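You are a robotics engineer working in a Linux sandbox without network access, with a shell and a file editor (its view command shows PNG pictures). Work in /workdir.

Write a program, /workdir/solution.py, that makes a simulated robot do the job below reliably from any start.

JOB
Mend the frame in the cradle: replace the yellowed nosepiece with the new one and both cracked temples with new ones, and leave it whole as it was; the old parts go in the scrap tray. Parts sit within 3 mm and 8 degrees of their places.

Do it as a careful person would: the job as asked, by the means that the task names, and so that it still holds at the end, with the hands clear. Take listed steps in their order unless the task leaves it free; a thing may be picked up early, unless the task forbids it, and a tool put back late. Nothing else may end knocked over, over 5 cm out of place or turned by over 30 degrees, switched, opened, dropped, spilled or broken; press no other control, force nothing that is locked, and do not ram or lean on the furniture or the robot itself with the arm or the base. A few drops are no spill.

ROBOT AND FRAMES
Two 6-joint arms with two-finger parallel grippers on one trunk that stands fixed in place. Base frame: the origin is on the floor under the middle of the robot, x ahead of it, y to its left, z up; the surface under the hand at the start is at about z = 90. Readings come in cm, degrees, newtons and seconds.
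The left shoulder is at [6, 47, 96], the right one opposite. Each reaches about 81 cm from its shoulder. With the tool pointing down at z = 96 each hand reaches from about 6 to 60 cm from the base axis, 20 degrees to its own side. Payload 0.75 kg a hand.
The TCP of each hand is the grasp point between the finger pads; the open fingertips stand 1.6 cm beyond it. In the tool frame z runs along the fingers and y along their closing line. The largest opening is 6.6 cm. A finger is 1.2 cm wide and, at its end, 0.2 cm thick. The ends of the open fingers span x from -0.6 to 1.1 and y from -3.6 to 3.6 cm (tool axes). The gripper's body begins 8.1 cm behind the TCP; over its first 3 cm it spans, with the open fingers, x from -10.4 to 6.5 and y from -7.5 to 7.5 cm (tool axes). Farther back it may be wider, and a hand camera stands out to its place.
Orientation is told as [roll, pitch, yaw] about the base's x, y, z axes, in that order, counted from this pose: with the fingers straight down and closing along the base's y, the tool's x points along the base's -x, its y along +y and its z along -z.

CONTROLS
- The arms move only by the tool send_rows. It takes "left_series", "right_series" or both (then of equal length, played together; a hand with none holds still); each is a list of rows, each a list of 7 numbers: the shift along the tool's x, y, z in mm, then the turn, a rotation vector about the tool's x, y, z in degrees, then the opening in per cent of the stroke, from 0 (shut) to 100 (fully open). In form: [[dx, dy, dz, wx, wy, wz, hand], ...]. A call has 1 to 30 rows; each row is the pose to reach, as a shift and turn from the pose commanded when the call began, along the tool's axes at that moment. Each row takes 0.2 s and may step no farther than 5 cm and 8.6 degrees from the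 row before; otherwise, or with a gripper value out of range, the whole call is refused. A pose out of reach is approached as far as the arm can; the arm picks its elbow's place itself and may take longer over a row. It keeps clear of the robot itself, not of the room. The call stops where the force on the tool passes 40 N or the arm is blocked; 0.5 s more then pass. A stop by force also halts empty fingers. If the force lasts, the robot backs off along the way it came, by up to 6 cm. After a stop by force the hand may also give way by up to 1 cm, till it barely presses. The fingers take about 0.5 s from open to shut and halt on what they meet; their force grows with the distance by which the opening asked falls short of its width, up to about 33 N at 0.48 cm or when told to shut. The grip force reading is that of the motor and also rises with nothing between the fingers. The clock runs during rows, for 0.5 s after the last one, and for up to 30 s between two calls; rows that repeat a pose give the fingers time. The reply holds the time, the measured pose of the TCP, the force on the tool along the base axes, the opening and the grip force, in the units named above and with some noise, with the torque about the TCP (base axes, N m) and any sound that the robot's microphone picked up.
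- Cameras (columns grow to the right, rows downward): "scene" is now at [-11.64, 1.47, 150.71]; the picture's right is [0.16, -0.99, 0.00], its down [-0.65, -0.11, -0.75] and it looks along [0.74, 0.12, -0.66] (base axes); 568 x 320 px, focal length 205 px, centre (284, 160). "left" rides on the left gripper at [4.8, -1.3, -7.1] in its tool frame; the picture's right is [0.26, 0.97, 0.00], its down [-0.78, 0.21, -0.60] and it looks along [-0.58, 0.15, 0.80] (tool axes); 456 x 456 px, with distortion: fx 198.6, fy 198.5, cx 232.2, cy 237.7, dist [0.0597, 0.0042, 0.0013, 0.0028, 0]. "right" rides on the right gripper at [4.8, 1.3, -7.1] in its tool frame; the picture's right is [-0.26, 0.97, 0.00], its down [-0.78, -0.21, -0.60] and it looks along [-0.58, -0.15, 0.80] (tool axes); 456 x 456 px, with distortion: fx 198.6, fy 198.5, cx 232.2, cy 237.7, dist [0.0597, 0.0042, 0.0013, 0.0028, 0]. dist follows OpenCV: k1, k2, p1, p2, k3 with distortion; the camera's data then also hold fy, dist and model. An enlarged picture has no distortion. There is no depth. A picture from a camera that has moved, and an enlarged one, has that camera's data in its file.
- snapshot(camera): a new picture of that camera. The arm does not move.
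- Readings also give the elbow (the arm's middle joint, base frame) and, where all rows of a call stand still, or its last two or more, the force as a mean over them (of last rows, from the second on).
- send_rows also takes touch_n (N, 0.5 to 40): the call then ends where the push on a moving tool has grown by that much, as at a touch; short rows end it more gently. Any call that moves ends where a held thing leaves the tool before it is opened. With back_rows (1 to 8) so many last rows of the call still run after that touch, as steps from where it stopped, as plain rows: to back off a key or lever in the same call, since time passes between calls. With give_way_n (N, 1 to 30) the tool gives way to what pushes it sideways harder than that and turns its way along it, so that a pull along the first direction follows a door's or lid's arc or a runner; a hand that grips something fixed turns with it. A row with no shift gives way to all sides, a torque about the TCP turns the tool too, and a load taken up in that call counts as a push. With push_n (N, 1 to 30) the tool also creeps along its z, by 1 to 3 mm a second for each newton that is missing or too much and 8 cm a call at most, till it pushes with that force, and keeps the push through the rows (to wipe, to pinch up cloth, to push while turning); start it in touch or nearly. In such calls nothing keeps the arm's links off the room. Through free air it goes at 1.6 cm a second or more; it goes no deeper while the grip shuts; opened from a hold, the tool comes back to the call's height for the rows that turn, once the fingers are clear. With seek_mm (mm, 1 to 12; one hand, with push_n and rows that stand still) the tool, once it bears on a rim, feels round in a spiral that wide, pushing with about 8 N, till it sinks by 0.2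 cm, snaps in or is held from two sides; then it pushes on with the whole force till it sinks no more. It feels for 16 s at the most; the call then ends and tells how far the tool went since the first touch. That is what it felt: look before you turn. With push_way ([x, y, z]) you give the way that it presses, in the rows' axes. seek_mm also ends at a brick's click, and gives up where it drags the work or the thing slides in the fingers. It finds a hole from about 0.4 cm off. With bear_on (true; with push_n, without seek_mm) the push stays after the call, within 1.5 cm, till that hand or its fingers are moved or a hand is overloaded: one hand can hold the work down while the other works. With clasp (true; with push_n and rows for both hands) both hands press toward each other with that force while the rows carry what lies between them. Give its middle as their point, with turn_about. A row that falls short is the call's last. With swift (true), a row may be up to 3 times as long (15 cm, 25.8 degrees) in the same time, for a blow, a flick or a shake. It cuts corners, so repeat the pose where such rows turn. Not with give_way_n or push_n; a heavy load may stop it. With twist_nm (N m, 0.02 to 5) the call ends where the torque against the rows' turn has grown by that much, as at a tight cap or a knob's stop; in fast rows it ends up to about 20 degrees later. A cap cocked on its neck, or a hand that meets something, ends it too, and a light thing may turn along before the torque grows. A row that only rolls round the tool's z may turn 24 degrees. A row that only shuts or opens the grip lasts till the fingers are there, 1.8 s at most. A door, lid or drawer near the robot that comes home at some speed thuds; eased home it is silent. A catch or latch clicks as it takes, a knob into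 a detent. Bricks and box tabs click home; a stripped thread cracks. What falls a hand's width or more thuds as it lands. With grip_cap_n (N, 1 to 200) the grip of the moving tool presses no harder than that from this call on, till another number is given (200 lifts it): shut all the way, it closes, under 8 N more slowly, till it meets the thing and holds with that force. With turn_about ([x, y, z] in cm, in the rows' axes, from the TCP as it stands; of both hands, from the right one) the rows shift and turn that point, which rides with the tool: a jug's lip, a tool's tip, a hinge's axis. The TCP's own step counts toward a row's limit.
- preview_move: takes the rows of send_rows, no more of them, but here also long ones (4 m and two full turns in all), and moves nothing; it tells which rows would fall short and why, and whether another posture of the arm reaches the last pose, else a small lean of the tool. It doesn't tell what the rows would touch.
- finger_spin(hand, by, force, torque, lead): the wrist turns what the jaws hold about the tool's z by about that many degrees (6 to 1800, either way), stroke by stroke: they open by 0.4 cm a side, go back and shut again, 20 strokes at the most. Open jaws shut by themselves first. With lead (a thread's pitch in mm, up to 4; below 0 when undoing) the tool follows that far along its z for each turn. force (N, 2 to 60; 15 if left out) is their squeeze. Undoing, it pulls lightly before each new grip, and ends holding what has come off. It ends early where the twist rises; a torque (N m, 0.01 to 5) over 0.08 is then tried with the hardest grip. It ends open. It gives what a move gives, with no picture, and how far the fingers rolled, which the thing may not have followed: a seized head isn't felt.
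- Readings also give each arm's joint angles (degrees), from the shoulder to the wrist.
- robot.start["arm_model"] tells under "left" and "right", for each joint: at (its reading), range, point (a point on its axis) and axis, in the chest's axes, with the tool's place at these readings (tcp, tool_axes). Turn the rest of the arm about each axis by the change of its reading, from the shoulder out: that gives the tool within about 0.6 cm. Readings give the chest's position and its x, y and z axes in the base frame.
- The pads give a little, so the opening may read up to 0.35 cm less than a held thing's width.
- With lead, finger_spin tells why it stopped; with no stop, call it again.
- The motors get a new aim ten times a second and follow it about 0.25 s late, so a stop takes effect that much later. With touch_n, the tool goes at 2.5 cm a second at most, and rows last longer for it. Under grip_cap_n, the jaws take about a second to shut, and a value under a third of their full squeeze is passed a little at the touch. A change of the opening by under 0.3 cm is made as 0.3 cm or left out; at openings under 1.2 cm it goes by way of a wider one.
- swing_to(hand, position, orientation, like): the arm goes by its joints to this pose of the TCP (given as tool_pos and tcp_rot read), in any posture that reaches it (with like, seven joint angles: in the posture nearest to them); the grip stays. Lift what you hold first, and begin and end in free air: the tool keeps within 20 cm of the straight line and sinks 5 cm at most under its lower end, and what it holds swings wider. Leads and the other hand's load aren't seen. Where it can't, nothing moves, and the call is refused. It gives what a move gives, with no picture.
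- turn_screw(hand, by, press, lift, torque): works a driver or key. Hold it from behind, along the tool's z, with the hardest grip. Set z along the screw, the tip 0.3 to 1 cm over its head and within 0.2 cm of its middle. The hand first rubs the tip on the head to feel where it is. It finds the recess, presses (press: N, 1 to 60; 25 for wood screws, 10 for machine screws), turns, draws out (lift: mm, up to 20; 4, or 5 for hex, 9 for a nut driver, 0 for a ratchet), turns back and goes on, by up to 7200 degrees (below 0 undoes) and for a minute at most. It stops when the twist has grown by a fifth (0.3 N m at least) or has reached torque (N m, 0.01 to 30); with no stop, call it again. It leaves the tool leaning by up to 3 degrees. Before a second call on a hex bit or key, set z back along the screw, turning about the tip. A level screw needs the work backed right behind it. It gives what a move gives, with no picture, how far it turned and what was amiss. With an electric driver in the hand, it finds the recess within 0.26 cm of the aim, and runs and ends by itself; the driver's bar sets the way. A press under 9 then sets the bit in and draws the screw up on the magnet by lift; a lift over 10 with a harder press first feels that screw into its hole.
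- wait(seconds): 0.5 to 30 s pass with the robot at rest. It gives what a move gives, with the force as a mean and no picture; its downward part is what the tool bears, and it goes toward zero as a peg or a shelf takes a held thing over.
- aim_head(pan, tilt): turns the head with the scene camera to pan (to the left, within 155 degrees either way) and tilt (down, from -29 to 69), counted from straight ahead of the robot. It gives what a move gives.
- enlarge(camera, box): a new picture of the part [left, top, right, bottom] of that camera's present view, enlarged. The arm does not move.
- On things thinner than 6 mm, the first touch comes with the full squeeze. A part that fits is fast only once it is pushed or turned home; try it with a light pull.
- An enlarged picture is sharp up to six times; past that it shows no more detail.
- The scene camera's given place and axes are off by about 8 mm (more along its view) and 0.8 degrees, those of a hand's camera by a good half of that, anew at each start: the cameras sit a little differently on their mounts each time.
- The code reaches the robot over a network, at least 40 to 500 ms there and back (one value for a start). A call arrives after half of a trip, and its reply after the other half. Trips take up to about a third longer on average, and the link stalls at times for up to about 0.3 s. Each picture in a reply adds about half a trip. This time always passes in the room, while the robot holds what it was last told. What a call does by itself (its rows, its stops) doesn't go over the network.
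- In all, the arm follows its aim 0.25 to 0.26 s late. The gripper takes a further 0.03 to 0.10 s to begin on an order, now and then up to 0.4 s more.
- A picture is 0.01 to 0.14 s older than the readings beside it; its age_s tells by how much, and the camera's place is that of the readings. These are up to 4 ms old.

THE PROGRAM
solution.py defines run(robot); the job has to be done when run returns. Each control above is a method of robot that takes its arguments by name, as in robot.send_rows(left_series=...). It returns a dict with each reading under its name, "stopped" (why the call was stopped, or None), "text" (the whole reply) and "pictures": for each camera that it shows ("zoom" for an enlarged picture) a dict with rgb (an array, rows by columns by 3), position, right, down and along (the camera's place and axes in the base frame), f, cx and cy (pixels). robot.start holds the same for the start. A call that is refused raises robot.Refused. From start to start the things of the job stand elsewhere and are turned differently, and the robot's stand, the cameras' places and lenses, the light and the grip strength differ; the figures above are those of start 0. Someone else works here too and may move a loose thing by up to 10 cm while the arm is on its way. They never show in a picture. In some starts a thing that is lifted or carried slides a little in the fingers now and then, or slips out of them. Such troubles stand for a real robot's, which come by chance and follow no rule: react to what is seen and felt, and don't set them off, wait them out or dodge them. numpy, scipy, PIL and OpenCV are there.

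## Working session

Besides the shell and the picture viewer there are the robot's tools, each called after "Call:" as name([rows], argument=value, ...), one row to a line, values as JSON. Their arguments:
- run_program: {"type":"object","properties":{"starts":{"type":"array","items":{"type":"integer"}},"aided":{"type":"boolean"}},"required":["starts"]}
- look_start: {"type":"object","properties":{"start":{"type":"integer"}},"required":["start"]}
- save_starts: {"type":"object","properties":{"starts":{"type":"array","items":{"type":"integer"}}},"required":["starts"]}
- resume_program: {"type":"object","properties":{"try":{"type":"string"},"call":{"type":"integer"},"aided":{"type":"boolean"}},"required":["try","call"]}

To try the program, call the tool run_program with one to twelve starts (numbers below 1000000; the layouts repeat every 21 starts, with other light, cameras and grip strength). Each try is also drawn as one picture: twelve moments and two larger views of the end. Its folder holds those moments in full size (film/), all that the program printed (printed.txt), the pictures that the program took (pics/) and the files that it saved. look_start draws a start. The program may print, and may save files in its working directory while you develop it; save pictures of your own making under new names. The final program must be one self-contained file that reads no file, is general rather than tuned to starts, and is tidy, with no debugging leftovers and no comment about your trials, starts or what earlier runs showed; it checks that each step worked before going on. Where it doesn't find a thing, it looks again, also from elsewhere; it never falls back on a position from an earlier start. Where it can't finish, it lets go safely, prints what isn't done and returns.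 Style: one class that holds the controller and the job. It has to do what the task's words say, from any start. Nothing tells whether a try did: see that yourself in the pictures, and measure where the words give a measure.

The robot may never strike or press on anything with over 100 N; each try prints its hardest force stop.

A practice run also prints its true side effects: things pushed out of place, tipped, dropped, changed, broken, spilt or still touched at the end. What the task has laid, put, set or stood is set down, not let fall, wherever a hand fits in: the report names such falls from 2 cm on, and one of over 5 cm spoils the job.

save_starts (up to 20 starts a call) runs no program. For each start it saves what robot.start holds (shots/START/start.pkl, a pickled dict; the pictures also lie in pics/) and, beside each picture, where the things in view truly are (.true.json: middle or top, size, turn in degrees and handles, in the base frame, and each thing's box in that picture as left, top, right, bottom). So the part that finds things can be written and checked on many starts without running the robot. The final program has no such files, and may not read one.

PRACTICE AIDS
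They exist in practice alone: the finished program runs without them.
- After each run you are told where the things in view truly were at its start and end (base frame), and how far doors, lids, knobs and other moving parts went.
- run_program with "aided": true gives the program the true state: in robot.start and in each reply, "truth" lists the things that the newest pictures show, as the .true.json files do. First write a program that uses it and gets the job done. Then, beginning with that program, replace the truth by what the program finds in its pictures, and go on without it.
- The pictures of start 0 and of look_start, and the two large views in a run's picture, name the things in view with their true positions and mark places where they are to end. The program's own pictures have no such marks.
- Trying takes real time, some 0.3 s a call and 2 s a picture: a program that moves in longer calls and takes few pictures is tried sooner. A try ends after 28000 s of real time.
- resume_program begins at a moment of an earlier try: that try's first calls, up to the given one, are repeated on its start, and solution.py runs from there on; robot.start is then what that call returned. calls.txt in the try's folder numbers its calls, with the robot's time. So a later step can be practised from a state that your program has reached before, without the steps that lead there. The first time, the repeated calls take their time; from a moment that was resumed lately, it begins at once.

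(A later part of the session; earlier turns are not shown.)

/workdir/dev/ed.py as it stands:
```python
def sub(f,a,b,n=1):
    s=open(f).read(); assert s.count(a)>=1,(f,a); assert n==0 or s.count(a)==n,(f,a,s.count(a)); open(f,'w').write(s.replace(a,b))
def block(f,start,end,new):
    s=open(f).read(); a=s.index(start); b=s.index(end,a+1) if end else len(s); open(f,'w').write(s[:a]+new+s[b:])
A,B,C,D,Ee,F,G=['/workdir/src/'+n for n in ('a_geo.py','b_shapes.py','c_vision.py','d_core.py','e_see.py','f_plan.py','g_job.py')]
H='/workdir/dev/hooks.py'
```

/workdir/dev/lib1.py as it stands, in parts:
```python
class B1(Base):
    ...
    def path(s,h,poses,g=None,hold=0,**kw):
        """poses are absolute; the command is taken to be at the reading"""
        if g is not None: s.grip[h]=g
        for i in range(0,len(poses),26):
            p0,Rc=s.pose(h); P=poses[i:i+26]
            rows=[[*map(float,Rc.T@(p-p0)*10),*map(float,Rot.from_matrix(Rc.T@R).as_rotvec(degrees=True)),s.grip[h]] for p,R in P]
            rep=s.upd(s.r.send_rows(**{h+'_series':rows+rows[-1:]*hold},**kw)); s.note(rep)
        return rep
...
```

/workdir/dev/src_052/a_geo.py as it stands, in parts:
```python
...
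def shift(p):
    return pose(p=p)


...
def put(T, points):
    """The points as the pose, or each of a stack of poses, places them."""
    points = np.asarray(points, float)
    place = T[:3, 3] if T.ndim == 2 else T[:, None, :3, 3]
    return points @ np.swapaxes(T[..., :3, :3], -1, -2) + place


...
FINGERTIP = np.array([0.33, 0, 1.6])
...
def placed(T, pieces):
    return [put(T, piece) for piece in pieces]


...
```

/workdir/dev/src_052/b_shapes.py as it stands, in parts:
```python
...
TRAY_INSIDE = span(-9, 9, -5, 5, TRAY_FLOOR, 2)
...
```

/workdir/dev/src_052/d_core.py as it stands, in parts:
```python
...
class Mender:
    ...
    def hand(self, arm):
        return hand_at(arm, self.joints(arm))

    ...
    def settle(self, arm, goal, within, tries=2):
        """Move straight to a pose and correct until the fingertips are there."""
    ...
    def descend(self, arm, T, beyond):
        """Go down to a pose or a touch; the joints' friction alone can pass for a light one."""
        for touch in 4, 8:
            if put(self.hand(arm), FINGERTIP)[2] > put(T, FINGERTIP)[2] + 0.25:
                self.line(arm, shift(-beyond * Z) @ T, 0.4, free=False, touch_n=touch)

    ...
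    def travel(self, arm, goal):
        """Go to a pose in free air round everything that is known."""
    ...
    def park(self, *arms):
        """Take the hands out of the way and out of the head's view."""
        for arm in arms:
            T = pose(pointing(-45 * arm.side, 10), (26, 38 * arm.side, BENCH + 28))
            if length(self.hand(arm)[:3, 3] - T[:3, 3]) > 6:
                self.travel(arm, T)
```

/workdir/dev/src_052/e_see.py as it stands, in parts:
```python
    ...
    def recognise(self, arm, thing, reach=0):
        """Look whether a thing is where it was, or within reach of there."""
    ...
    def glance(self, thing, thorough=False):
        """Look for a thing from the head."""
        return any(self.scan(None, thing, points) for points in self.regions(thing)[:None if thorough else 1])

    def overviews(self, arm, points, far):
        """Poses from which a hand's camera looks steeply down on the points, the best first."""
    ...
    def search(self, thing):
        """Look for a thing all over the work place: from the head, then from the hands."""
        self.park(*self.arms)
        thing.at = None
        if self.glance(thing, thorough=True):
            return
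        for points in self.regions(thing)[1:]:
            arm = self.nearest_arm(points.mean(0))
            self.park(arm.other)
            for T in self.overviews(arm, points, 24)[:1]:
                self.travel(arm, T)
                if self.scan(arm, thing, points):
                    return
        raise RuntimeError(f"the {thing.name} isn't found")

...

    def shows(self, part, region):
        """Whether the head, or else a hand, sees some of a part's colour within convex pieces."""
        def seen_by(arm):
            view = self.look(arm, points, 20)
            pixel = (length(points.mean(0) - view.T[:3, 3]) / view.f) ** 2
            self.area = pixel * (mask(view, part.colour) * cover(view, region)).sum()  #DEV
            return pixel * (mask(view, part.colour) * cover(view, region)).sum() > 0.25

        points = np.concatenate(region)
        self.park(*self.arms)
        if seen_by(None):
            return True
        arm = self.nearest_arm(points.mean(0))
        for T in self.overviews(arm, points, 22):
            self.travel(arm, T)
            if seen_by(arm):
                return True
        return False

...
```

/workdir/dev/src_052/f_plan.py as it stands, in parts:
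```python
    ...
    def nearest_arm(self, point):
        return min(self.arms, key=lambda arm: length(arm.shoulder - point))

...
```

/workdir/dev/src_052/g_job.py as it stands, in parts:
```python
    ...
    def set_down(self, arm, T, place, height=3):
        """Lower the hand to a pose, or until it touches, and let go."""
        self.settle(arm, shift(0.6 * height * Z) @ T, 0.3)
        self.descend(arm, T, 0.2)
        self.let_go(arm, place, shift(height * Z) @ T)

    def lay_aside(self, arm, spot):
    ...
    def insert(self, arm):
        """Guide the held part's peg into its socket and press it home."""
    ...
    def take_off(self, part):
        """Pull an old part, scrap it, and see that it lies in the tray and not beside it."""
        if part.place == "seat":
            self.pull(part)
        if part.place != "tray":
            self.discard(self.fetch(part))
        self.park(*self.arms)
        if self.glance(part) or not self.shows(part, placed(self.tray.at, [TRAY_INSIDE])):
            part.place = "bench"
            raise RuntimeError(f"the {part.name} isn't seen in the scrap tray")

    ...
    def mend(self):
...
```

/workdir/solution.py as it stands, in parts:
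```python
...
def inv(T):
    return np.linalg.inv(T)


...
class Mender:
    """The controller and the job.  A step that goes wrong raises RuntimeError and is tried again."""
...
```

```bash
cd /workdir; cat > /tmp/e1.py <<'E'
import sys; sys.path.insert(0,'dev')
from ed import *
sub(D, '''        for touch in 4, 8:
            if put(self.hand(arm), FINGERTIP)[2] > put(T, FINGERTIP)[2] + 0.25:
''', '''        for touch, near_enough in (4, 0.25), (8, 0.25), (14, 0.65):
            if put(self.hand(arm), FINGERTIP)[2] > put(T, FINGERTIP)[2] + near_enough:
''')
sub(G, '''        self.settle(arm, shift(0.6 * height * Z) @ T, 0.3)
        self.descend(arm, T, 0.2)
''', '''        self.settle(arm, shift(0.6 * height * Z) @ T, 0.3)
        self.settle(arm, shift(Z) @ T, 0.4)
        self.descend(arm, T, 0.2)
''')
sub(G, '''        if self.glance(part) or not self.shows(part, placed(self.tray.at, [TRAY_INSIDE])):
''', '''        if self.lies_about(part) or not self.shows(part, placed(self.tray.at, [TRAY_INSIDE])):
''')
sub(Ee, '''    def shows(self, part, region):
''', '''    def lies_about(self, part):
        """Whether the head sees a part on the open bench, and a closer look doesn't gainsay it."""
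        self.park(*self.arms)
        if self.glance(part):
            points = put(part.at, part.marks)
            arm = self.nearest_arm(points.mean(0))
            for T in self.overviews(arm, points, 20)[:1]:
                self.travel(arm, T)
                if not self.recognise(arm, part, 1.5) or part.sure + 0.15 > self.last_share:
                    part.at = None
        return part.at is not None

    def shows(self, part, region):
''')
sub(G, '''        self.park(*self.arms)
        if self.lies_about''', '''        if self.lies_about''')
E
sed -n 44,75p runs/052_start176/log.txt | cut -c1-150
```

```text
  travel 60 right (26.0 -38.0 116.4 | 45 10 -0)
  travel 62 left (42.0 26.5 97.0 | -15 28 -180)
  note 63 scrap tray True 0.73 174 (40.23 28.16 89.87 | yaw -1 lean 0)
  let go 66 cracked left temple tray (46.38 25.69 91.46 | yaw -106 lean 90) low 91.21
MARK discard69 call 69 t 125.6 cpu 8
  travel 70 left (26.0 38.0 116.4 | -45 10 0)
  note 73 cracked left temple True 0.51 42 (50.14 25.14 90.21 | yaw 77 lean 90)
!! the cracked left temple isn't seen in the scrap tray
    bear 74 left 0 [0.19 0.01 0.06] [-1.1, -1.2, 1.4]
    bear 76 right 0 [ 0.17  0.02 -0.1 ] [-1.6, -1.5, -4.0]
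FETCH cracked left temple left 1007 (42.4 27.0 90.1 | 77 0 90) spot None score 0.8
  travel 79 left (44.3 23.8 101.7 | 90 10 180)
  note 80 cracked left temple True 0.64 138 (46.68 25.71 90.29 | yaw -104 lean 90)
FETCH cracked left temple left 1029 (38.9 27.6 90.2 | 151 0 165) spot None score 1.4
  travel 81 left (38.9 27.6 93.7 | 151 0 165)
  note 82 cracked left temple True 0.52 129 (46.84 25.69 90.36 | yaw -105 lean 90)
  trim 86 [0.13 0.07] -> [-0.03  0.06  0.14]
  gripped 87 0.65 [-0.07  0.12  0.16]
MARK pick88 call 88 t 158.5 cpu 9
  travel 89 left (41.9 28.3 97.0 | 46 0 -119)
  note 91 scrap tray True 0.96 163 (40.23 28.04 89.82 | yaw -0 lean 1)
  let go 94 cracked left temple tray (34.28 30.48 90.61 | yaw 75 lean 90) low 90.39
MARK discard97 call 97 t 176.7 cpu 10
  travel 98 left (26.0 38.0 116.4 | -45 10 0)
  note 101 cracked left temple False 0.24 25 (49.62 23.40 90.21 | yaw 54 lean 90)
  shows 102 cracked left temple True area 6.52
PULL cracked right temple left (41.2 2.6 100.2 | -91 62 0) hold (40.8 6.4 91.9 | 18 61 24) lever 1.4 gap 1.3 score 1.1
  travel 103 left (37.3 9.5 106.0 | -91 47 0)
  locate 104 left True (0.92, 340) [-0.03  0.01 -0.07]
  travel 105 left (26.0 38.0 116.4 | -45 10 0)
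  travel 107 right (37.9 9.2 97.2 | 18 61 24)
  locate 109 right True (0.88, 391) [-0.05 -0.12 -0.07]
```

```bash
cd /workdir; python3 - <<'E'
s=open('/tmp/e1.py').read()
s=s.replace('''gainsay it.""" ''','').replace('''"""Whether the head sees a part on the open bench, and a closer look doesn't gainsay it."""''','''"""Whether the head sees a part beside the tray, and a closer look bears it out."""''').replace("part.sure + 0.15 > self.last_share","self.over_tray(part)")
s+='''
sub(D, """                over_tray = (np.abs(put(inv(self.tray.at) @ part.at, part.middle)) < TRAY_INSIDE.max(0))[:2].all()
                if over_tray and part.scrap:
""", """                if part.scrap and self.over_tray(part):
""")
sub(D, """    # ---- motion
""", """    def over_tray(self, part):
        return (np.abs(put(inv(self.tray.at) @ part.at, part.middle)) < TRAY_INSIDE.max(0))[:2].all()

    # ---- motion
""")
'''
exec(s)
E
bash dev/mk.sh <<'E'
def test(robot): Mender(robot).mend()
E
python3 -c "import ast;ast.parse(open('solution.py').read())"; grep -n "lies_about" -A3 src/g_job.py
```

```text
256:        if self.lies_about(part) or not self.shows(part, placed(self.tray.at, [TRAY_INSIDE])):
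257-            part.place = "bench"
258-            raise RuntimeError(f"the {part.name} isn't seen in the scrap tray")
259-
```

Call:
run_program(starts=[180,181,182,183,184,185,186,187,189,190,191,192])

```text
start 180: the program ran to its end; ended at 540 s after 340 calls; force stops 0; side effects: none; picture: runs/053_start180/film.png
truly, at the start (base frame, cm): glasses front middle [45.0, -6.0, 91.8], turned -90.0 degrees; new nosepiece middle [35.0, -13.7, 90.6], turned -80.0 degrees; new temple middle [45.6, -22.7, 97.9], turned -78.0 degrees; new temple middle [46.6, -27.4, 97.9], turned -78.0 degrees; yellowed nosepiece middle [45.2, -6.0, 92.6], turned -90.0 degrees; cracked temple middle [44.9, 0.4, 98.9], turned -90.0 degrees; cracked temple middle [44.9, -12.3, 98.9], turned -90.0 degrees; scrap tray top [44.5, 12.5, 90.4], turned -90.0 degrees; scrap tray middle [44.5, 12.5, 91.7], turned -90.0 degrees; optical screwdriver middle [59.7, 12.4, 90.5], turned -84.0 degrees; spares board middle [42.6, -25.7, 91.7], turned -78.0 degrees; right bench top drawer middle [46.6, -7.0, 77.3], slid to -0.0 (shut 0.0, open 29.0); blue round glasses left temple middle [60.4, -19.5, 92.9], turned to 0.0 degrees (shut 85.0, open 0.0)
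truly, at the end (base frame, cm): glasses front middle [45.0, -6.1, 91.8], turned -90.0 degrees; new nosepiece middle [45.1, -6.1, 92.6], turned -90.0 degrees; new temple middle [44.8, 0.3, 98.9], turned -91.0 degrees; new temple middle [44.9, -12.4, 98.9], turned -90.0 degrees; yellowed nosepiece middle [44.1, 13.9, 91.2], turned -93.0 degrees; cracked temple middle [44.6, 12.7, 90.6], turned -122.0 degrees; cracked temple middle [44.7, 13.3, 91.1], turned -120.0 degrees; scrap tray top [44.6, 12.8, 90.4], turned -90.0 degrees; spares board middle [42.6, -25.7, 91.7], turned -77.0 degrees; scrap tray middle [44.6, 12.8, 91.7], turned -90.0 degrees; black glasses case lid middle [62.0, 31.0, 94.6], turned to -0.0 degrees (shut 0.0, open 105.0)
truly, parts that move: right bench top drawer slides from 0 (shut) to 290 (open) mm: -0 at the start, -0 to -0 on the way, -0 at the end; blue round glasses left temple turns from 85 (shut) to 0 (open) degrees: 0 at the start, 0 to 0 on the way, 0 at the end; black glasses case lid turns from 0 (shut) to 105 (open) degrees: -0 at the start, -0 to -0 on the way, -0 at the end; frame warmer mode dial turns from 0 (shut) to 100 (open) degrees: 0 at the start, 0 to 0 on the way, 0 at the end; right bench third drawer slides from 0 (shut) to 290 (open) mm: 0 at the start, 0 to 0 on the way, 0 at the end; nose pad pliers arm turns from 0 (shut) to 25 (open) degrees: -0 at the start, -0 to -0 on the way, -0 at the end; blue round glasses right temple turns from 85 (shut) to 0 (open) degrees: 0 at the start, 0 to 0 on the way, 0 at the end

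start 181: the program ran to its end; ended at 515 s after 322 calls; force stops 1, the hardest at 78 N; side effects: none; picture: runs/053_start181/film.png
truly, at the start (base frame, cm): glasses front middle [40.0, -1.0, 91.8], turned -90.0 degrees; new nosepiece middle [28.6, -4.8, 90.6], turned 22.0 degrees; new temple middle [44.5, -14.2, 97.9], turned -70.0 degrees; new temple middle [46.2, -18.7, 97.9], turned -70.0 degrees; cracked temple middle [39.9, 5.4, 98.9], turned -90.0 degrees; scrap tray top [39.5, 17.5, 90.4], turned -90.0 degrees; scrap tray middle [39.5, 17.5, 91.7], turned -90.0 degrees; optical screwdriver middle [54.7, 17.4, 90.5], turned -84.0 degrees; spares board middle [42.0, -17.7, 91.7], turned -70.0 degrees; right bench top drawer middle [41.6, -2.0, 77.3], slid to -0.0 (shut 0.0, open 29.0); black glasses case lid middle [57.0, 36.0, 94.6], turned to -0.0 degrees (shut 0.0, open 105.0); nose pad pliers middle [64.7, 8.1, 90.5], turned 80.0 degrees; glasses case middle [57.0, 36.0, 91.4], turned -90.0 degrees
truly, at the end (base frame, cm): glasses front middle [39.9, -1.0, 91.8], turned -90.0 degrees; new nosepiece middle [28.6, -4.8, 90.6], turned 22.0 degrees; new temple middle [39.8, 5.4, 98.9], turned -90.0 degrees; new temple middle [39.8, -7.3, 98.9], turned -90.0 degrees; yellowed nosepiece middle [39.6, -0.8, 92.5], turned -92.0 degrees; cracked temple middle [39.4, 17.9, 90.6], turned -147.0 degrees; cracked temple middle [39.5, 18.0, 91.1], turned -137.0 degrees; scrap tray top [39.5, 17.4, 90.4], turned -90.0 degrees; scrap tray middle [39.5, 17.4, 91.7], turned -90.0 degrees; spares board middle [41.9, -17.9, 91.7], turned -71.0 degrees; black glasses case lid middle [57.0, 36.0, 94.6], turned to -0.0 degrees (shut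 0.0, open 105.0); glasses case middle [57.0, 36.0, 91.4], turned -90.0 degrees; glasses middle [54.0, 57.4, 92.1], turned -84.0 degrees; optical screwdriver middle [54.7, 17.4, 90.5], turned -84.0 degrees
truly, parts that move: right bench top drawer slides from 0 (shut) to 290 (open) mm: -0 at the start, -0 to -0 on the way, -0 at the end; black glasses case lid turns from 0 (shut) to 105 (open) degrees: -0 at the start, -0 to -0 on the way, -0 at the end; blue round glasses left temple turns from 85 (shut) to 0 (open) degrees: 0 at the start, 0 to 0 on the way, 0 at the end; right bench third drawer slides from 0 (shut) to 290 (open) mm: 0 at the start, 0 to 0 on the way, 0 at the end; nose pad pliers arm turns from 0 (shut) to 25 (open) degrees: -0 at the start, -0 to -0 on the way, -0 at the end; black round glasses right temple turns from 85 (shut) to 0 (open) degrees: 0 at the start, 0 to 0 on the way, 0 at the end; blue round glasses right temple turns from 85 (shut) to 0 (open) degrees: 0 at the start, 0 to 0 on the way, 0 at the end
the yellowed nosepiece slipped out of the left hand
there is no way to take the yellowed nosepiece
there is no way to take the yellowed nosepiece
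there is no way to take the yellowed nosepiece
there is no way to take the new nosepiece
there is no way to take the new nosepiece
there is no way to take the new nosepiece
there is no way to take the new nosepiece
Not done: the yellowed nosepiece isn't in the scrap tray.
Not done: the new nosepiece isn't fitted.

start 182: the program ran to its end; ended at 497 s after 347 calls; force stops 0; side effects: none; picture: runs/053_start182/film.png
truly, at the start (base frame, cm): glasses front middle [40.0, 19.0, 91.8], turned -90.0 degrees; new temple middle [44.0, 5.0, 97.9], turned -76.0 degrees; new temple middle [45.1, 0.4, 97.9], turned -76.0 degrees; cracked temple middle [39.9, 25.4, 98.9], turned -90.0 degrees; cracked temple middle [39.9, 12.7, 98.9], turned -90.0 degrees; scrap tray top [39.5, 37.5, 90.4], turned -90.0 degrees; scrap tray middle [39.5, 37.5, 91.7], turned -90.0 degrees; optical screwdriver middle [54.7, 37.4, 90.5], turned -84.0 degrees; spares board middle [41.1, 1.8, 91.7], turned -76.0 degrees; black glasses case lid middle [57.0, 56.0, 94.6], turned to -0.0 degrees (shut 0.0, open 105.0)
truly, at the end (base frame, cm): glasses front middle [40.1, 19.0, 91.8], turned -90.0 degrees; new nosepiece middle [40.2, 19.0, 92.6], turned -90.0 degrees; new temple middle [39.9, 25.3, 98.9], turned -89.0 degrees; new temple middle [39.9, 12.6, 98.9], turned -90.0 degrees; yellowed nosepiece middle [39.4, 37.0, 91.2], turned -101.0 degrees; cracked temple middle [38.9, 37.5, 90.6], turned -98.0 degrees; cracked temple middle [39.8, 40.1, 90.9], turned -105.0 degrees; scrap tray top [39.6, 37.5, 90.4], turned -90.0 degrees; scrap tray middle [39.6, 37.5, 91.7], turned -90.0 degrees; optical screwdriver middle [54.7, 37.4, 90.5], turned -84.0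 degrees; black glasses case lid middle [57.0, 56.0, 94.6], turned to -0.0 degrees (shut 0.0, open 105.0)
truly, parts that move: black glasses case lid turns from 0 (shut) to 105 (open) degrees: -0 at the start, -0 to -0 on the way, -0 at the end; right bench top drawer slides from 0 (shut) to 290 (open) mm: -0 at the start, -0 to -0 on the way, -0 at the end; blue round glasses left temple turns from 85 (shut) to 0 (open) degrees: 0 at the start, 0 to 0 on the way, 0 at the end; right bench third drawer slides from 0 (shut) to 290 (open) mm: 0 at the start, 0 to 0 on the way, 0 at the end; blue round glasses right temple turns from 85 (shut) to 0 (open) degrees: 0 at the start, 0 to 0 on the way, 0 at the end; nose pad pliers arm turns from 0 (shut) to 25 (open) degrees: -0 at the start, -0 to -0 on the way, -0 at the end; frame warmer mode dial turns from 0 (shut) to 100 (open) degrees: 0 at the start, 0 to 0 on the way, 0 at the end

start 183: the program ran to its end; ended at 695 s after 430 calls; force stops 1, the hardest at 53 N; side effects: none; picture: runs/053_start183/film.png
truly, at the start (base frame, cm): glasses front middle [40.0, -1.0, 91.8], turned -90.0 degrees; new nosepiece middle [50.2, -11.6, 90.6], turned 72.0 degrees; new temple middle [39.1, -15.0, 97.9], turned -83.0 degrees; new temple middle [39.7, -19.8, 97.9], turned -83.0 degrees; yellowed nosepiece middle [40.2, -1.0, 92.6], turned -90.0 degrees; cracked temple middle [39.9, 5.4, 98.9], turned -90.0 degrees; cracked temple middle [39.9, -7.3, 98.9], turned -90.0 degrees; scrap tray top [39.5, 17.5, 90.4], turned -90.0 degrees; scrap tray middle [39.5, 17.5, 91.7], turned -90.0 degrees; optical screwdriver middle [54.7, 17.4, 90.5], turned -84.0 degrees; spares board middle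 [35.9, -17.9, 91.7], turned -83.0 degrees; right bench top drawer middle [41.6, -2.0, 77.3], slid to -0.0 (shut 0.0, open 29.0); blue round glasses left temple middle [55.4, -14.5, 92.9], turned to 0.0 degrees (shut 85.0, open 0.0); black glasses case lid middle [57.0, 36.0, 94.6], turned to -0.0 degrees (shut 0.0, open 105.0); nose pad pliers middle [64.7, 8.1, 90.5], turned 80.0 degrees; glasses case middle [57.0, 36.0, 91.4], turned -90.0 degrees
truly, at the end (base frame, cm): glasses front middle [40.0, -0.9, 91.8], turned -91.0 degrees; new nosepiece middle [40.2, -0.9, 92.6], turned -91.0 degrees; new temple middle [40.0, 5.4, 98.9], turned -91.0 degrees; new temple middle [39.8, -7.3, 98.9], turned -90.0 degrees; yellowed nosepiece middle [34.7, 15.9, 91.4], turned 163.0 degrees; cracked temple middle [39.6, 16.9, 90.6], turned -82.0 degrees; cracked temple middle [40.3, 20.4, 90.8], turned -106.0 degrees; scrap tray top [39.8, 17.3, 90.4], turned -90.0 degrees; spares board middle [35.9, -17.9, 91.7], turned -83.0 degrees; scrap tray middle [39.8, 17.3, 91.7], turned -90.0 degrees; black glasses case lid middle [57.0, 36.0, 94.6], turned to -0.0 degrees (shut 0.0, open 105.0); glasses case middle [57.0, 36.0, 91.4], turned -90.0 degrees; glasses middle [54.0, 57.4, 92.1], turned -84.0 degrees; optical screwdriver middle [54.7, 17.4, 90.5], turned -84.0 degrees; blue round glasses left temple middle [55.4, -14.5, 92.9], turned to 0.0 degrees (shut 85.0, open 0.0)
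truly, parts that move: right bench top drawer slides from 0 (shut) to 290 (open) mm: -0 at the start, -0 to -0 on the way, -0 at the end; blue round glasses left temple turns from 85 (shut) to 0 (open) degrees: 0 at the start, 0 to 0 on the way, 0 at the end; black glasses case lid turns from 0 (shut) to 105 (open) degrees: -0 at the start, -0 to -0 on the way, -0 at the end; nose pad pliers arm turns from 0 (shut) to 25 (open) degrees: -0 at the start, -0 to -0 on the way, -0 at the end; right bench third drawer slides from 0 (shut) to 290 (open) mm: 0 at the start, 0 to 0 on the way, 0 at the end; blue round glasses right temple turns from 85 (shut) to 0 (open) degrees: 0 at the start, 0 to 0 on the way, 0 at the end
the yellowed nosepiece slipped out of the left hand

start 184: the program ran to its end; ended at 576 s after 358 calls; force stops 0; side effects: none; picture: runs/053_start184/film.png
truly, at the start (base frame, cm): glasses front middle [40.0, -1.0, 91.8], turned -90.0 degrees; new temple middle [39.8, -16.1, 97.9], turned -69.0 degrees; new temple middle [41.5, -20.6, 97.9], turned -69.0 degrees; yellowed nosepiece middle [40.2, -1.0, 92.6], turned -90.0 degrees; cracked temple middle [39.9, 5.4, 98.9], turned -90.0 degrees; cracked temple middle [39.9, -7.3, 98.9], turned -90.0 degrees; scrap tray top [39.5, 17.5, 90.4], turned -90.0 degrees; scrap tray middle [39.5, 17.5, 91.7], turned -90.0 degrees; optical screwdriver middle [54.7, 17.4, 90.5], turned -84.0 degrees; spares board middle [37.3, -19.7, 91.7], turned -69.0 degrees; right bench top drawer middle [41.6, -2.0, 77.3], slid to -0.0 (shut 0.0, open 29.0); black glasses case lid middle [57.0, 36.0, 94.6], turned to -0.0 degrees (shut 0.0, open 105.0); blue round glasses left temple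 middle [55.4, -14.5, 92.9], turned to 0.0 degrees (shut 85.0, open 0.0); nose pad pliers middle [64.7, 8.1, 90.5], turned 80.0 degrees; glasses case middle [57.0, 36.0, 91.4], turned -90.0 degrees; nose pad pliers arm middle [66.7, 7.4, 90.5], turned to -0.0 degrees (shut 0.0, open 25.0)
truly, at the end (base frame, cm): glasses front middle [40.0, -1.1, 91.8], turned -91.0 degrees; new nosepiece middle [40.2, -1.1, 92.6], turned -89.0 degrees; new temple middle [40.0, 5.3, 98.9], turned -91.0 degrees; new temple middle [39.7, -7.4, 98.9], turned -92.0 degrees; cracked temple middle [40.0, 17.2, 90.6], turned 87.0 degrees; cracked temple middle [39.9, 19.4, 90.9], turned -136.0 degrees; scrap tray top [39.8, 16.8, 90.4], turned -90.0 degrees; spares board middle [37.3, -19.7, 91.7], turned -69.0 degrees; scrap tray middle [39.8, 16.8, 91.7], turned -90.0 degrees; black glasses case lid middle [57.0, 36.0, 94.6], turned to -0.0 degrees (shut 0.0, open 105.0); glasses case middle [57.0, 36.0, 91.4], turned -90.0 degrees; glasses middle [54.0, 57.4, 92.1], turned -84.0 degrees; optical screwdriver middle [54.7, 17.4, 90.5], turned -84.0 degrees
truly, parts that move: right bench top drawer slides from 0 (shut) to 290 (open) mm: -0 at the start, -0 to -0 on the way, -0 at the end; black glasses case lid turns from 0 (shut) to 105 (open) degrees: -0 at the start, -0 to -0 on the way, -0 at the end; blue round glasses left temple turns from 85 (shut) to 0 (open) degrees: 0 at the start, 0 to 0 on the way, 0 at the end; nose pad pliers arm turns from 0 (shut) to 25 (open) degrees: -0 at the start, -0 to -0 on the way, -0 at the end; right bench third drawer slides from 0 (shut) to 290 (open) mm: 0 at the start, 0 to 0 on the way, 0 at the end; frame warmer mode dial turns from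 0 (shut) to 100 (open) degrees: 0 at the start, 0 to 0 on the way, 0 at the end; blue round glasses right temple turns from 85 (shut) to 0 (open) degrees: 0 at the start, 0 to 0 on the way, 0 at the end

start 185: the program ran to its end; ended at 512 s after 337 calls; force stops 0; side effects: none; picture: runs/053_start185/film.png
truly, at the start (base frame, cm): glasses front middle [40.0, 14.0, 91.8], turned -90.0 degrees; new temple middle [41.3, -5.8, 97.9], turned -89.0 degrees; new temple middle [41.4, -10.6, 97.9], turned -89.0 degrees; yellowed nosepiece middle [40.2, 14.0, 92.6], turned -90.0 degrees; cracked temple middle [39.9, 20.4, 98.9], turned -90.0 degrees; cracked temple middle [39.9, 7.7, 98.9], turned -90.0 degrees; scrap tray top [39.5, 32.5, 90.4], turned -90.0 degrees; scrap tray middle [39.5, 32.5, 91.7], turned -90.0 degrees; optical screwdriver middle [54.7, 32.4, 90.5], turned -84.0 degrees; black glasses case lid middle [57.0, 51.0, 94.6], turned to -0.0 degrees (shut 0.0, open 105.0); right bench top drawer middle [41.6, 13.0, 77.3], slid to -0.0 (shut 0.0, open 29.0); nose pad pliers middle [64.7, 23.1, 90.5], turned 80.0 degrees; glasses case middle [57.0, 51.0, 91.4], turned -90.0 degrees; nose pad pliers arm middle [66.7, 22.4, 90.5], turned to -0.0 degrees (shut 0.0, open 25.0); spares board middle [37.8, -8.2, 91.7], turned -89.0 degrees
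truly, at the end (base frame, cm): glasses front middle [40.0, 14.1, 91.8], turned -90.0 degrees; new nosepiece middle [40.1, 14.1, 92.6], turned -92.0 degrees; new temple middle [39.9, 20.4, 98.9], turned -90.0 degrees; new temple middle [39.8, 7.7, 98.9], turned -90.0 degrees; yellowed nosepiece middle [35.7, 32.1, 91.2], turned 103.0 degrees; cracked temple middle [39.1, 32.5, 90.6], turned -94.0 degrees; cracked temple middle [39.7, 35.1, 90.9], turned -105.0 degrees; scrap tray top [39.6, 32.4, 90.4], turned -90.0 degrees; scrap tray middle [39.6, 32.4, 91.7], turned -90.0 degrees; optical screwdriver middle [54.7, 32.4, 90.5], turned -84.0 degrees; black glasses case lid middle [57.0, 51.0, 94.6], turned to -0.0 degrees (shut 0.0, open 105.0); spares board middle [37.7, -8.2, 91.7], turned -89.0 degrees; glasses case middle [57.0, 51.0, 91.4], turned -90.0 degrees
truly, parts that move: black glasses case lid turns from 0 (shut) to 105 (open) degrees: -0 at the start, -0 to -0 on the way, -0 at the end; right bench top drawer slides from 0 (shut) to 290 (open) mm: -0 at the start, -0 to -0 on the way, -0 at the end; nose pad pliers arm turns from 0 (shut) to 25 (open) degrees: -0 at the start, -0 to -0 on the way, -0 at the end; blue round glasses left temple turns from 85 (shut) to 0 (open) degrees: 0 at the start, 0 to 0 on the way, 0 at the end; right bench third drawer slides from 0 (shut) to 290 (open) mm: 0 at the start, 0 to 0 on the way, 0 at the end; blue round glasses right temple turns from 85 (shut) to 0 (open) degrees: 0 at the start, 0 to 0 on the way, 0 at the end; frame warmer mode dial turns from 0 (shut) to 100 (open) degrees: 0 at the start, 0 to 0 on the way, 0 at the end

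start 186: the program ran to its end; ended at 586 s after 361 calls; force stops 0; side effects: none; picture: runs/053_start186/film.png
truly, at the start (base frame, cm): glasses front middle [40.0, 19.0, 91.8], turned -90.0 degrees; new nosepiece middle [34.5, -7.3, 90.6], turned -108.0 degrees; new temple middle [41.6, 5.4, 97.9], turned -97.0 degrees; new temple middle [41.0, 0.6, 97.9], turned -97.0 degrees; cracked temple middle [39.9, 25.4, 98.9], turned -90.0 degrees; cracked temple middle [39.9, 12.7, 98.9], turned -90.0 degrees; scrap tray top [39.5, 37.5, 90.4], turned -90.0 degrees; scrap tray middle [39.5, 37.5, 91.7], turned -90.0 degrees; optical screwdriver middle [54.7, 37.4, 90.5], turned -84.0 degrees; spares board middle [37.7, 3.5, 91.7], turned -97.0 degrees; right bench top drawer middle [41.6, 18.0, 77.3], slid to -0.0 (shut 0.0, open 29.0); blue round glasses left temple middle [55.4, 5.5, 92.9], turned to 0.0 degrees (shut 85.0, open 0.0); nose pad pliers middle [64.7, 28.1, 90.5], turned 80.0 degrees; black glasses case lid middle [57.0, 56.0, 94.6], turned to -0.0 degrees (shut 0.0, open 105.0); nose pad pliers arm middle [66.7, 27.4, 90.5], turned to -0.0 degrees (shut 0.0, open 25.0); glasses case middle [57.0, 56.0, 91.4], turned -90.0 degrees
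truly, at the end (base frame, cm): glasses front middle [39.9, 18.9, 91.8], turned -90.0 degrees; new nosepiece middle [40.1, 18.9, 92.6], turned -90.0 degrees; new temple middle [39.8, 25.3, 98.9], turned -90.0 degrees; new temple middle [39.8, 12.6, 98.9], turned -90.0 degrees; yellowed nosepiece middle [43.6, 38.1, 91.0], turned -71.0 degrees; cracked temple middle [39.0, 36.8, 90.6], turned -96.0 degrees; cracked temple middle [39.4, 40.0, 90.9], turned -108.0 degrees; scrap tray top [39.4, 37.8, 90.4], turned -90.0 degrees; scrap tray middle [39.4, 37.8, 91.7], turned -90.0 degrees; optical screwdriver middle [54.7, 37.4, 90.5], turned -84.0 degrees; black glasses case lid middle [57.0, 56.0, 94.6], turned to -0.0 degrees (shut 0.0, open 105.0)
truly, parts that move: right bench top drawer slides from 0 (shut) to 290 (open) mm: -0 at the start, -0 to -0 on the way, -0 at the end; blue round glasses left temple turns from 85 (shut) to 0 (open) degrees: 0 at the start, 0 to 0 on the way, 0 at the end; black glasses case lid turns from 0 (shut) to 105 (open) degrees: -0 at the start, -0 to -0 on the way, -0 at the end; nose pad pliers arm turns from 0 (shut) to 25 (open) degrees: -0 at the start, -0 to -0 on the way, -0 at the end; right bench third drawer slides from 0 (shut) to 290 (open) mm: 0 at the start, 0 to 0 on the way, 0 at the end; blue round glasses right temple turns from 85 (shut) to 0 (open) degrees: 0 at the start, 0 to 0 on the way, 0 at the end; frame warmer mode dial turns from 0 (shut) to 100 (open) degrees: 0 at the start, 0 to 0 on the way, 0 at the end

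start 187: the program ran to its end; ended at 741 s after 445 calls; force stops 0; side effects: none; picture: runs/053_start187/film.png
truly, at the start (base frame, cm): glasses front middle [40.0, 9.0, 91.8], turned -90.0 degrees; new nosepiece middle [49.5, 4.2, 90.6], turned 10.0 degrees; new temple middle [40.2, -10.1, 97.9], turned -98.0 degrees; new temple middle [39.6, -14.9, 97.9], turned -98.0 degrees; yellowed nosepiece middle [40.2, 9.0, 92.6], turned -90.0 degrees; cracked temple middle [39.9, 15.3, 98.9], turned -90.0 degrees; cracked temple middle [39.9, 2.6, 98.9], turned -90.0 degrees; scrap tray top [39.5, 27.5, 90.4], turned -90.0 degrees; scrap tray middle [39.5, 27.5, 91.7], turned -90.0 degrees; spares board middle [36.4, -12.0, 91.7], turned -98.0 degrees; optical screwdriver middle [54.7, 27.4, 90.5], turned -84.0 degrees; black glasses case lid middle [57.0, 46.0, 94.6], turned to -0.0 degrees (shut 0.0, open 105.0); blue round glasses left temple middle [55.4, -4.5, 92.9], turned to 0.0 degrees (shut 85.0, open 0.0); glasses case middle [57.0, 46.0, 91.4], turned -90.0 degrees; nose pad pliers middle [64.7, 18.1, 90.5], turned 80.0 degrees; glasses middle [62.0, -12.0, 92.5], turned 0.0 degrees
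truly, at the end (base frame, cm): glasses front middle [40.0, 8.9, 91.8], turned -91.0 degrees; new nosepiece middle [40.1, 8.9, 92.6], turned -91.0 degrees; new temple middle [40.0, 15.3, 98.9], turned -90.0 degrees; new temple middle [39.7, 2.6, 98.9], turned -91.0 degrees; yellowed nosepiece middle [39.9, 26.9, 91.6], turned 120.0 degrees; cracked temple middle [40.2, 27.3, 90.6], turned 77.0 degrees; cracked temple middle [39.9, 29.8, 90.9], turned -138.0 degrees; scrap tray top [39.7, 27.3, 90.4], turned -90.0 degrees; scrap tray middle [39.7, 27.3, 91.7], turned -90.0 degrees; spares board middle [36.4, -11.9, 91.7], turned -97.0 degrees; black glasses case lid middle [57.0, 46.0, 94.6], turned to -0.0 degrees (shut 0.0, open 105.0); optical screwdriver middle [54.7, 27.4, 90.5], turned -84.0 degrees; glasses case middle [57.0, 46.0, 91.4], turned -90.0 degrees
truly, parts that move: black glasses case lid turns from 0 (shut) to 105 (open) degrees: -0 at the start, -0 to -0 on the way, -0 at the end; blue round glasses left temple turns from 85 (shut) to 0 (open) degrees: 0 at the start, 0 to 0 on the way, 0 at the end; right bench top drawer slides from 0 (shut) to 290 (open) mm: -0 at the start, -0 to -0 on the way, -0 at the end; right bench third drawer slides from 0 (shut) to 290 (open) mm: 0 at the start, 0 to 0 on the way, 0 at the end; blue round glasses right temple turns from 85 (shut) to 0 (open) degrees: 0 at the start, 0 to 0 on the way, 0 at the end; nose pad pliers arm turns from 0 (shut) to 25 (open) degrees: -0 at the start, -0 to -0 on the way, -0 at the end
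the left hand missed the new nosepiece
the new left temple didn't snap home

start 189: the program ran to its end; ended at 583 s after 360 calls; force stops 0; side effects: none; picture: runs/053_start189/film.png
truly, at the start (base frame, cm): glasses front middle [40.0, -1.0, 91.8], turned -90.0 degrees; new nosepiece middle [49.3, -25.4, 90.6], turned 81.0 degrees; new temple middle [39.6, -15.3, 97.9], turned -103.0 degrees; new temple middle [38.5, -19.9, 97.9], turned -103.0 degrees; yellowed nosepiece middle [40.1, -1.0, 92.6], turned -90.0 degrees; cracked temple middle [39.9, 5.3, 98.9], turned -90.0 degrees; cracked temple middle [39.9, -7.4, 98.9], turned -90.0 degrees; scrap tray top [39.5, 17.5, 90.4], turned -90.0 degrees; spares board middle [35.6, -16.8, 91.7], turned -103.0 degrees; scrap tray middle [39.5, 17.5, 91.7], turned -90.0 degrees; blue round glasses left temple middle [55.4, -14.5, 92.9], turned to 0.0 degrees (shut 85.0, open 0.0); optical screwdriver middle [54.7, 17.4, 90.5], turned -84.0 degrees; glasses middle [62.0, -22.0, 92.5], turned 0.0 degrees; job tray middle [62.0, -14.0, 92.1], turned 0.0 degrees; right bench top drawer middle [41.6, -2.0, 77.3], slid to -0.0 (shut 0.0, open 29.0); blue round glasses right temple middle [68.6, -14.5, 92.9], turned to 0.0 degrees (shut 85.0, open 0.0)
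truly, at the end (base frame, cm): glasses front middle [40.0, -0.9, 91.8], turned -90.0 degrees; new nosepiece middle [40.2, -0.9, 92.6], turned -90.0 degrees; new temple middle [39.9, 5.4, 98.9], turned -90.0 degrees; new temple middle [39.9, -7.3, 98.9], turned -90.0 degrees; cracked temple middle [39.6, 17.7, 90.6], turned 80.0 degrees; cracked temple middle [38.5, 15.1, 90.9], turned 74.0 degrees; scrap tray top [39.4, 17.2, 90.4], turned -90.0 degrees; spares board middle [35.5, -16.9, 91.7], turned -104.0 degrees; scrap tray middle [39.4, 17.2, 91.7], turned -90.0 degrees; black glasses case lid middle [57.0, 36.0, 94.6], turned to -0.0 degrees (shut 0.0, open 105.0); glasses case middle [57.0, 36.0, 91.4], turned -90.0 degrees; glasses middle [54.0, 57.4, 92.1], turned -84.0 degrees; optical screwdriver middle [54.7, 17.4, 90.5], turned -84.0 degrees; blue round glasses left temple middle [55.4, -14.5, 92.9], turned to 0.0 degrees (shut 85.0, open 0.0)
truly, parts that move: blue round glasses left temple turns from 85 (shut) to 0 (open) degrees: 0 at the start, 0 to 0 on the way, 0 at the end; right bench top drawer slides from 0 (shut) to 290 (open) mm: -0 at the start, -0 to -0 on the way, -0 at the end; blue round glasses right temple turns from 85 (shut) to 0 (open) degrees: 0 at the start, 0 to 0 on the way, 0 at the end; black glasses case lid turns from 0 (shut) to 105 (open) degrees: -0 at the start, -0 to -0 on the way, -0 at the end; nose pad pliers arm turns from 0 (shut) to 25 (open) degrees: -0 at the start, -0 to -0 on the way, -0 at the end; right bench third drawer slides from 0 (shut) to 290 (open) mm: 0 at the start, 0 to 0 on the way, 0 at the end; frame warmer mode dial turns from 0 (shut) to 100 (open) degrees: 0 at the start, 0 to 0 on the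 way, 0 at the end; black round glasses right temple turns from 85 (shut) to 0 (open) degrees: 0 at the start, 0 to 0 on the way, 0 at the end

start 190: the program ran to its end; ended at 590 s after 390 calls; force stops 0; side effects: none; picture: runs/053_start190/film.png
truly, at the start (base frame, cm): glasses front middle [40.0, -1.0, 91.8], turned -90.0 degrees; new nosepiece middle [50.3, -10.8, 90.6], turned 49.0 degrees; new temple middle [37.8, -19.0, 97.9], turned -79.0 degrees; new temple middle [38.7, -23.7, 97.9], turned -79.0 degrees; yellowed nosepiece middle [40.2, -1.0, 92.6], turned -90.0 degrees; cracked temple middle [39.9, 5.4, 98.9], turned -90.0 degrees; cracked temple middle [39.9, -7.3, 98.9], turned -90.0 degrees; scrap tray top [39.5, 17.5, 90.4], turned -90.0 degrees; spares board middle [34.7, -22.0, 91.7], turned -79.0 degrees; scrap tray middle [39.5, 17.5, 91.7], turned -90.0 degrees; blue round glasses left temple middle [55.4, -14.5, 92.9], turned to 0.0 degrees (shut 85.0, open 0.0); optical screwdriver middle [54.7, 17.4, 90.5], turned -84.0 degrees; glasses middle [62.0, -22.0, 92.5], turned 0.0 degrees; job tray middle [62.0, -14.0, 92.1], turned 0.0 degrees; right bench top drawer middle [41.6, -2.0, 77.3], slid to -0.0 (shut 0.0, open 29.0); black glasses case lid middle [57.0, 36.0, 94.6], turned to -0.0 degrees (shut 0.0, open 105.0)
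truly, at the end (base frame, cm): glasses front middle [40.0, -1.1, 91.8], turned -91.0 degrees; new nosepiece middle [40.1, -1.0, 92.6], turned -93.0 degrees; new temple middle [40.0, 5.3, 98.9], turned -91.0 degrees; new temple middle [39.7, -7.4, 98.9], turned -90.0 degrees; yellowed nosepiece middle [39.7, 18.4, 91.4], turned 2.0 degrees; cracked temple middle [39.9, 18.1, 90.6], turned 85.0 degrees; cracked temple middle [39.8, 15.0, 90.9], turned 74.0 degrees; scrap tray top [39.5, 17.8, 90.4], turned -90.0 degrees; spares board middle [34.7, -22.0, 91.7], turned -80.0 degrees; scrap tray middle [39.5, 17.8, 91.7], turned -90.0 degrees; black glasses case lid middle [57.0, 36.0, 94.6], turned to -0.0 degrees (shut 0.0, open 105.0); glasses case middle [57.0, 36.0, 91.4], turned -90.0 degrees; glasses middle [54.0, 57.4, 92.1], turned -84.0 degrees; optical screwdriver middle [54.7, 17.4, 90.5], turned -84.0 degrees
truly, parts that move: blue round glasses left temple turns from 85 (shut) to 0 (open) degrees: 0 at the start, 0 to 0 on the way, 0 at the end; right bench top drawer slides from 0 (shut) to 290 (open) mm: -0 at the start, -0 to -0 on the way, -0 at the end; black glasses case lid turns from 0 (shut) to 105 (open) degrees: -0 at the start, -0 to -0 on the way, -0 at the end; right bench third drawer slides from 0 (shut) to 290 (open) mm: 0 at the start, 0 to 0 on the way, 0 at the end; nose pad pliers arm turns from 0 (shut) to 25 (open) degrees: -0 at the start, -0 to -0 on the way, -0 at the end; blue round glasses right temple turns from 85 (shut) to 0 (open) degrees: 0 at the start, 0 to 0 on the way, 0 at the end; frame warmer mode dial turns from 0 (shut) to 100 (open) degrees: 0 at the start, 0 to 0 on the way, 0 at the end

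start 191: the program ran to its end; ended at 538 s after 452 calls; force stops 0; side effects: none; picture: runs/053_start191/film.png
truly, at the start (base frame, cm): glasses front middle [40.0, 19.0, 91.8], turned -90.0 degrees; new temple middle [44.5, 2.5, 97.9], turned -82.0 degrees; yellowed nosepiece middle [40.2, 19.0, 92.6], turned -90.0 degrees; cracked temple middle [39.9, 25.4, 98.9], turned -90.0 degrees; cracked temple middle [39.9, 12.7, 98.9], turned -90.0 degrees; scrap tray top [39.5, 37.5, 90.4], turned -90.0 degrees; scrap tray middle [39.5, 37.5, 91.7], turned -90.0 degrees; optical screwdriver middle [54.7, 37.4, 90.5], turned -84.0 degrees; black glasses case lid middle [57.0, 56.0, 94.6], turned to -0.0 degrees (shut 0.0, open 105.0); glasses case middle [57.0, 56.0, 91.4], turned -90.0 degrees; nose pad pliers middle [64.7, 28.1, 90.5], turned 80.0 degrees; right bench top drawer middle [41.6, 18.0, 77.3], slid to -0.0 (shut 0.0, open 29.0); nose pad pliers arm middle [66.7, 27.4, 90.5], turned to -0.0 degrees (shut 0.0, open 25.0)
truly, at the end (base frame, cm): glasses front middle [40.0, 19.1, 91.8], turned -91.0 degrees; new nosepiece middle [40.2, 19.1, 92.6], turned -91.0 degrees; new temple middle [40.0, 25.4, 98.9], turned -90.0 degrees; new temple middle [39.8, 12.7, 98.9], turned -90.0 degrees; yellowed nosepiece middle [44.1, 37.4, 91.1], turned -74.0 degrees; cracked temple middle [39.2, 36.9, 90.6], turned -92.0 degrees; cracked temple middle [39.5, 40.2, 90.9], turned -106.0 degrees; scrap tray top [39.5, 37.4, 90.4], turned -91.0 degrees; scrap tray middle [39.5, 37.4, 91.7], turned -91.0 degrees; optical screwdriver middle [54.7, 37.4, 90.5], turned -84.0 degrees; black glasses case lid middle [57.0, 56.0, 94.6], turned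 to -0.0 degrees (shut 0.0, open 105.0)
truly, parts that move: black glasses case lid turns from 0 (shut) to 105 (open) degrees: -0 at the start, -0 to -0 on the way, -0 at the end; right bench top drawer slides from 0 (shut) to 290 (open) mm: -0 at the start, -0 to -0 on the way, -0 at the end; nose pad pliers arm turns from 0 (shut) to 25 (open) degrees: -0 at the start, -0 to -0 on the way, -0 at the end; blue round glasses left temple turns from 85 (shut) to 0 (open) degrees: 0 at the start, 0 to 0 on the way, 0 at the end; right bench third drawer slides from 0 (shut) to 290 (open) mm: 0 at the start, 0 to 0 on the way, 0 at the end; blue round glasses right temple turns from 85 (shut) to 0 (open) degrees: 0 at the start, 0 to 0 on the way, 0 at the end; frame warmer mode dial turns from 0 (shut) to 100 (open) degrees: 0 at the start, 0 to 0 on the way, 0 at the end

start 192: the program ran to its end; ended at 661 s after 358 calls; force stops 0; side effects: none; picture: runs/053_start192/film.png
truly, at the start (base frame, cm): glasses front middle [40.0, -1.0, 91.8], turned -90.0 degrees; new nosepiece middle [29.0, -25.9, 90.6], turned -151.0 degrees; new temple middle [47.2, -18.1, 97.9], turned -94.0 degrees; new temple middle [46.9, -22.9, 97.9], turned -94.0 degrees; yellowed nosepiece middle [40.2, -1.0, 92.6], turned -90.0 degrees; cracked temple middle [39.9, 5.4, 98.9], turned -90.0 degrees; cracked temple middle [39.9, -7.3, 98.9], turned -90.0 degrees; scrap tray top [39.5, 17.5, 90.4], turned -90.0 degrees; scrap tray middle [39.5, 17.5, 91.7], turned -90.0 degrees; optical screwdriver middle [54.7, 17.4, 90.5], turned -84.0 degrees; spares board middle [43.5, -20.3, 91.7], turned -94.0 degrees; right bench top drawer middle [41.6, -2.0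, 77.3], slid to -0.0 (shut 0.0, open 29.0); blue round glasses left temple middle [55.4, -14.5, 92.9], turned to 0.0 degrees (shut 85.0, open 0.0); nose pad pliers middle [64.7, 8.1, 90.5], turned 80.0 degrees; nose pad pliers arm middle [66.7, 7.4, 90.5], turned to -0.0 degrees (shut 0.0, open 25.0); job tray middle [62.0, -14.0, 92.1], turned 0.0 degrees
truly, at the end (base frame, cm): glasses front middle [40.0, -1.1, 91.8], turned -89.0 degrees; new nosepiece middle [40.1, -1.1, 92.6], turned -89.0 degrees; new temple middle [39.7, 5.3, 98.9], turned -89.0 degrees; new temple middle [40.0, -7.4, 98.9], turned -89.0 degrees; yellowed nosepiece middle [35.5, 17.5, 91.2], turned -71.0 degrees; cracked temple middle [39.4, 18.0, 90.6], turned -92.0 degrees; cracked temple middle [41.0, 20.6, 90.8], turned -108.0 degrees; scrap tray top [39.6, 17.5, 90.4], turned -90.0 degrees; scrap tray middle [39.6, 17.5, 91.7], turned -90.0 degrees; spares board middle [43.4, -20.3, 91.7], turned -94.0 degrees; black glasses case lid middle [57.0, 36.0, 94.6], turned to -0.0 degrees (shut 0.0, open 105.0); glasses case middle [57.0, 36.0, 91.4], turned -90.0 degrees; glasses middle [54.0, 57.4, 92.1], turned -84.0 degrees; optical screwdriver middle [54.7, 17.4, 90.5], turned -84.0 degrees
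truly, parts that move: right bench top drawer slides from 0 (shut) to 290 (open) mm: -0 at the start, -0 to -0 on the way, -0 at the end; blue round glasses left temple turns from 85 (shut) to 0 (open) degrees: 0 at the start, 0 to 0 on the way, 0 at the end; nose pad pliers arm turns from 0 (shut) to 25 (open) degrees: -0 at the start, -0 to -0 on the way, -0 at the end; black glasses case lid turns from 0 (shut) to 105 (open) degrees: -0 at the start, -0 to -0 on the way, -0 at the end; right bench third drawer slides from 0 (shut) to 290 (open) mm: 0 at the start, 0 to 0 on the way, 0 at the end; blue round glasses right temple turns from 85 (shut) to 0 (open) degrees: 0 at the start, 0 to 0 on the way, 0 at the end; frame warmer mode dial turns from 0 (shut) to 100 (open) degrees: 0 at the start, 0 to 0 on the way, 0 at the end
```

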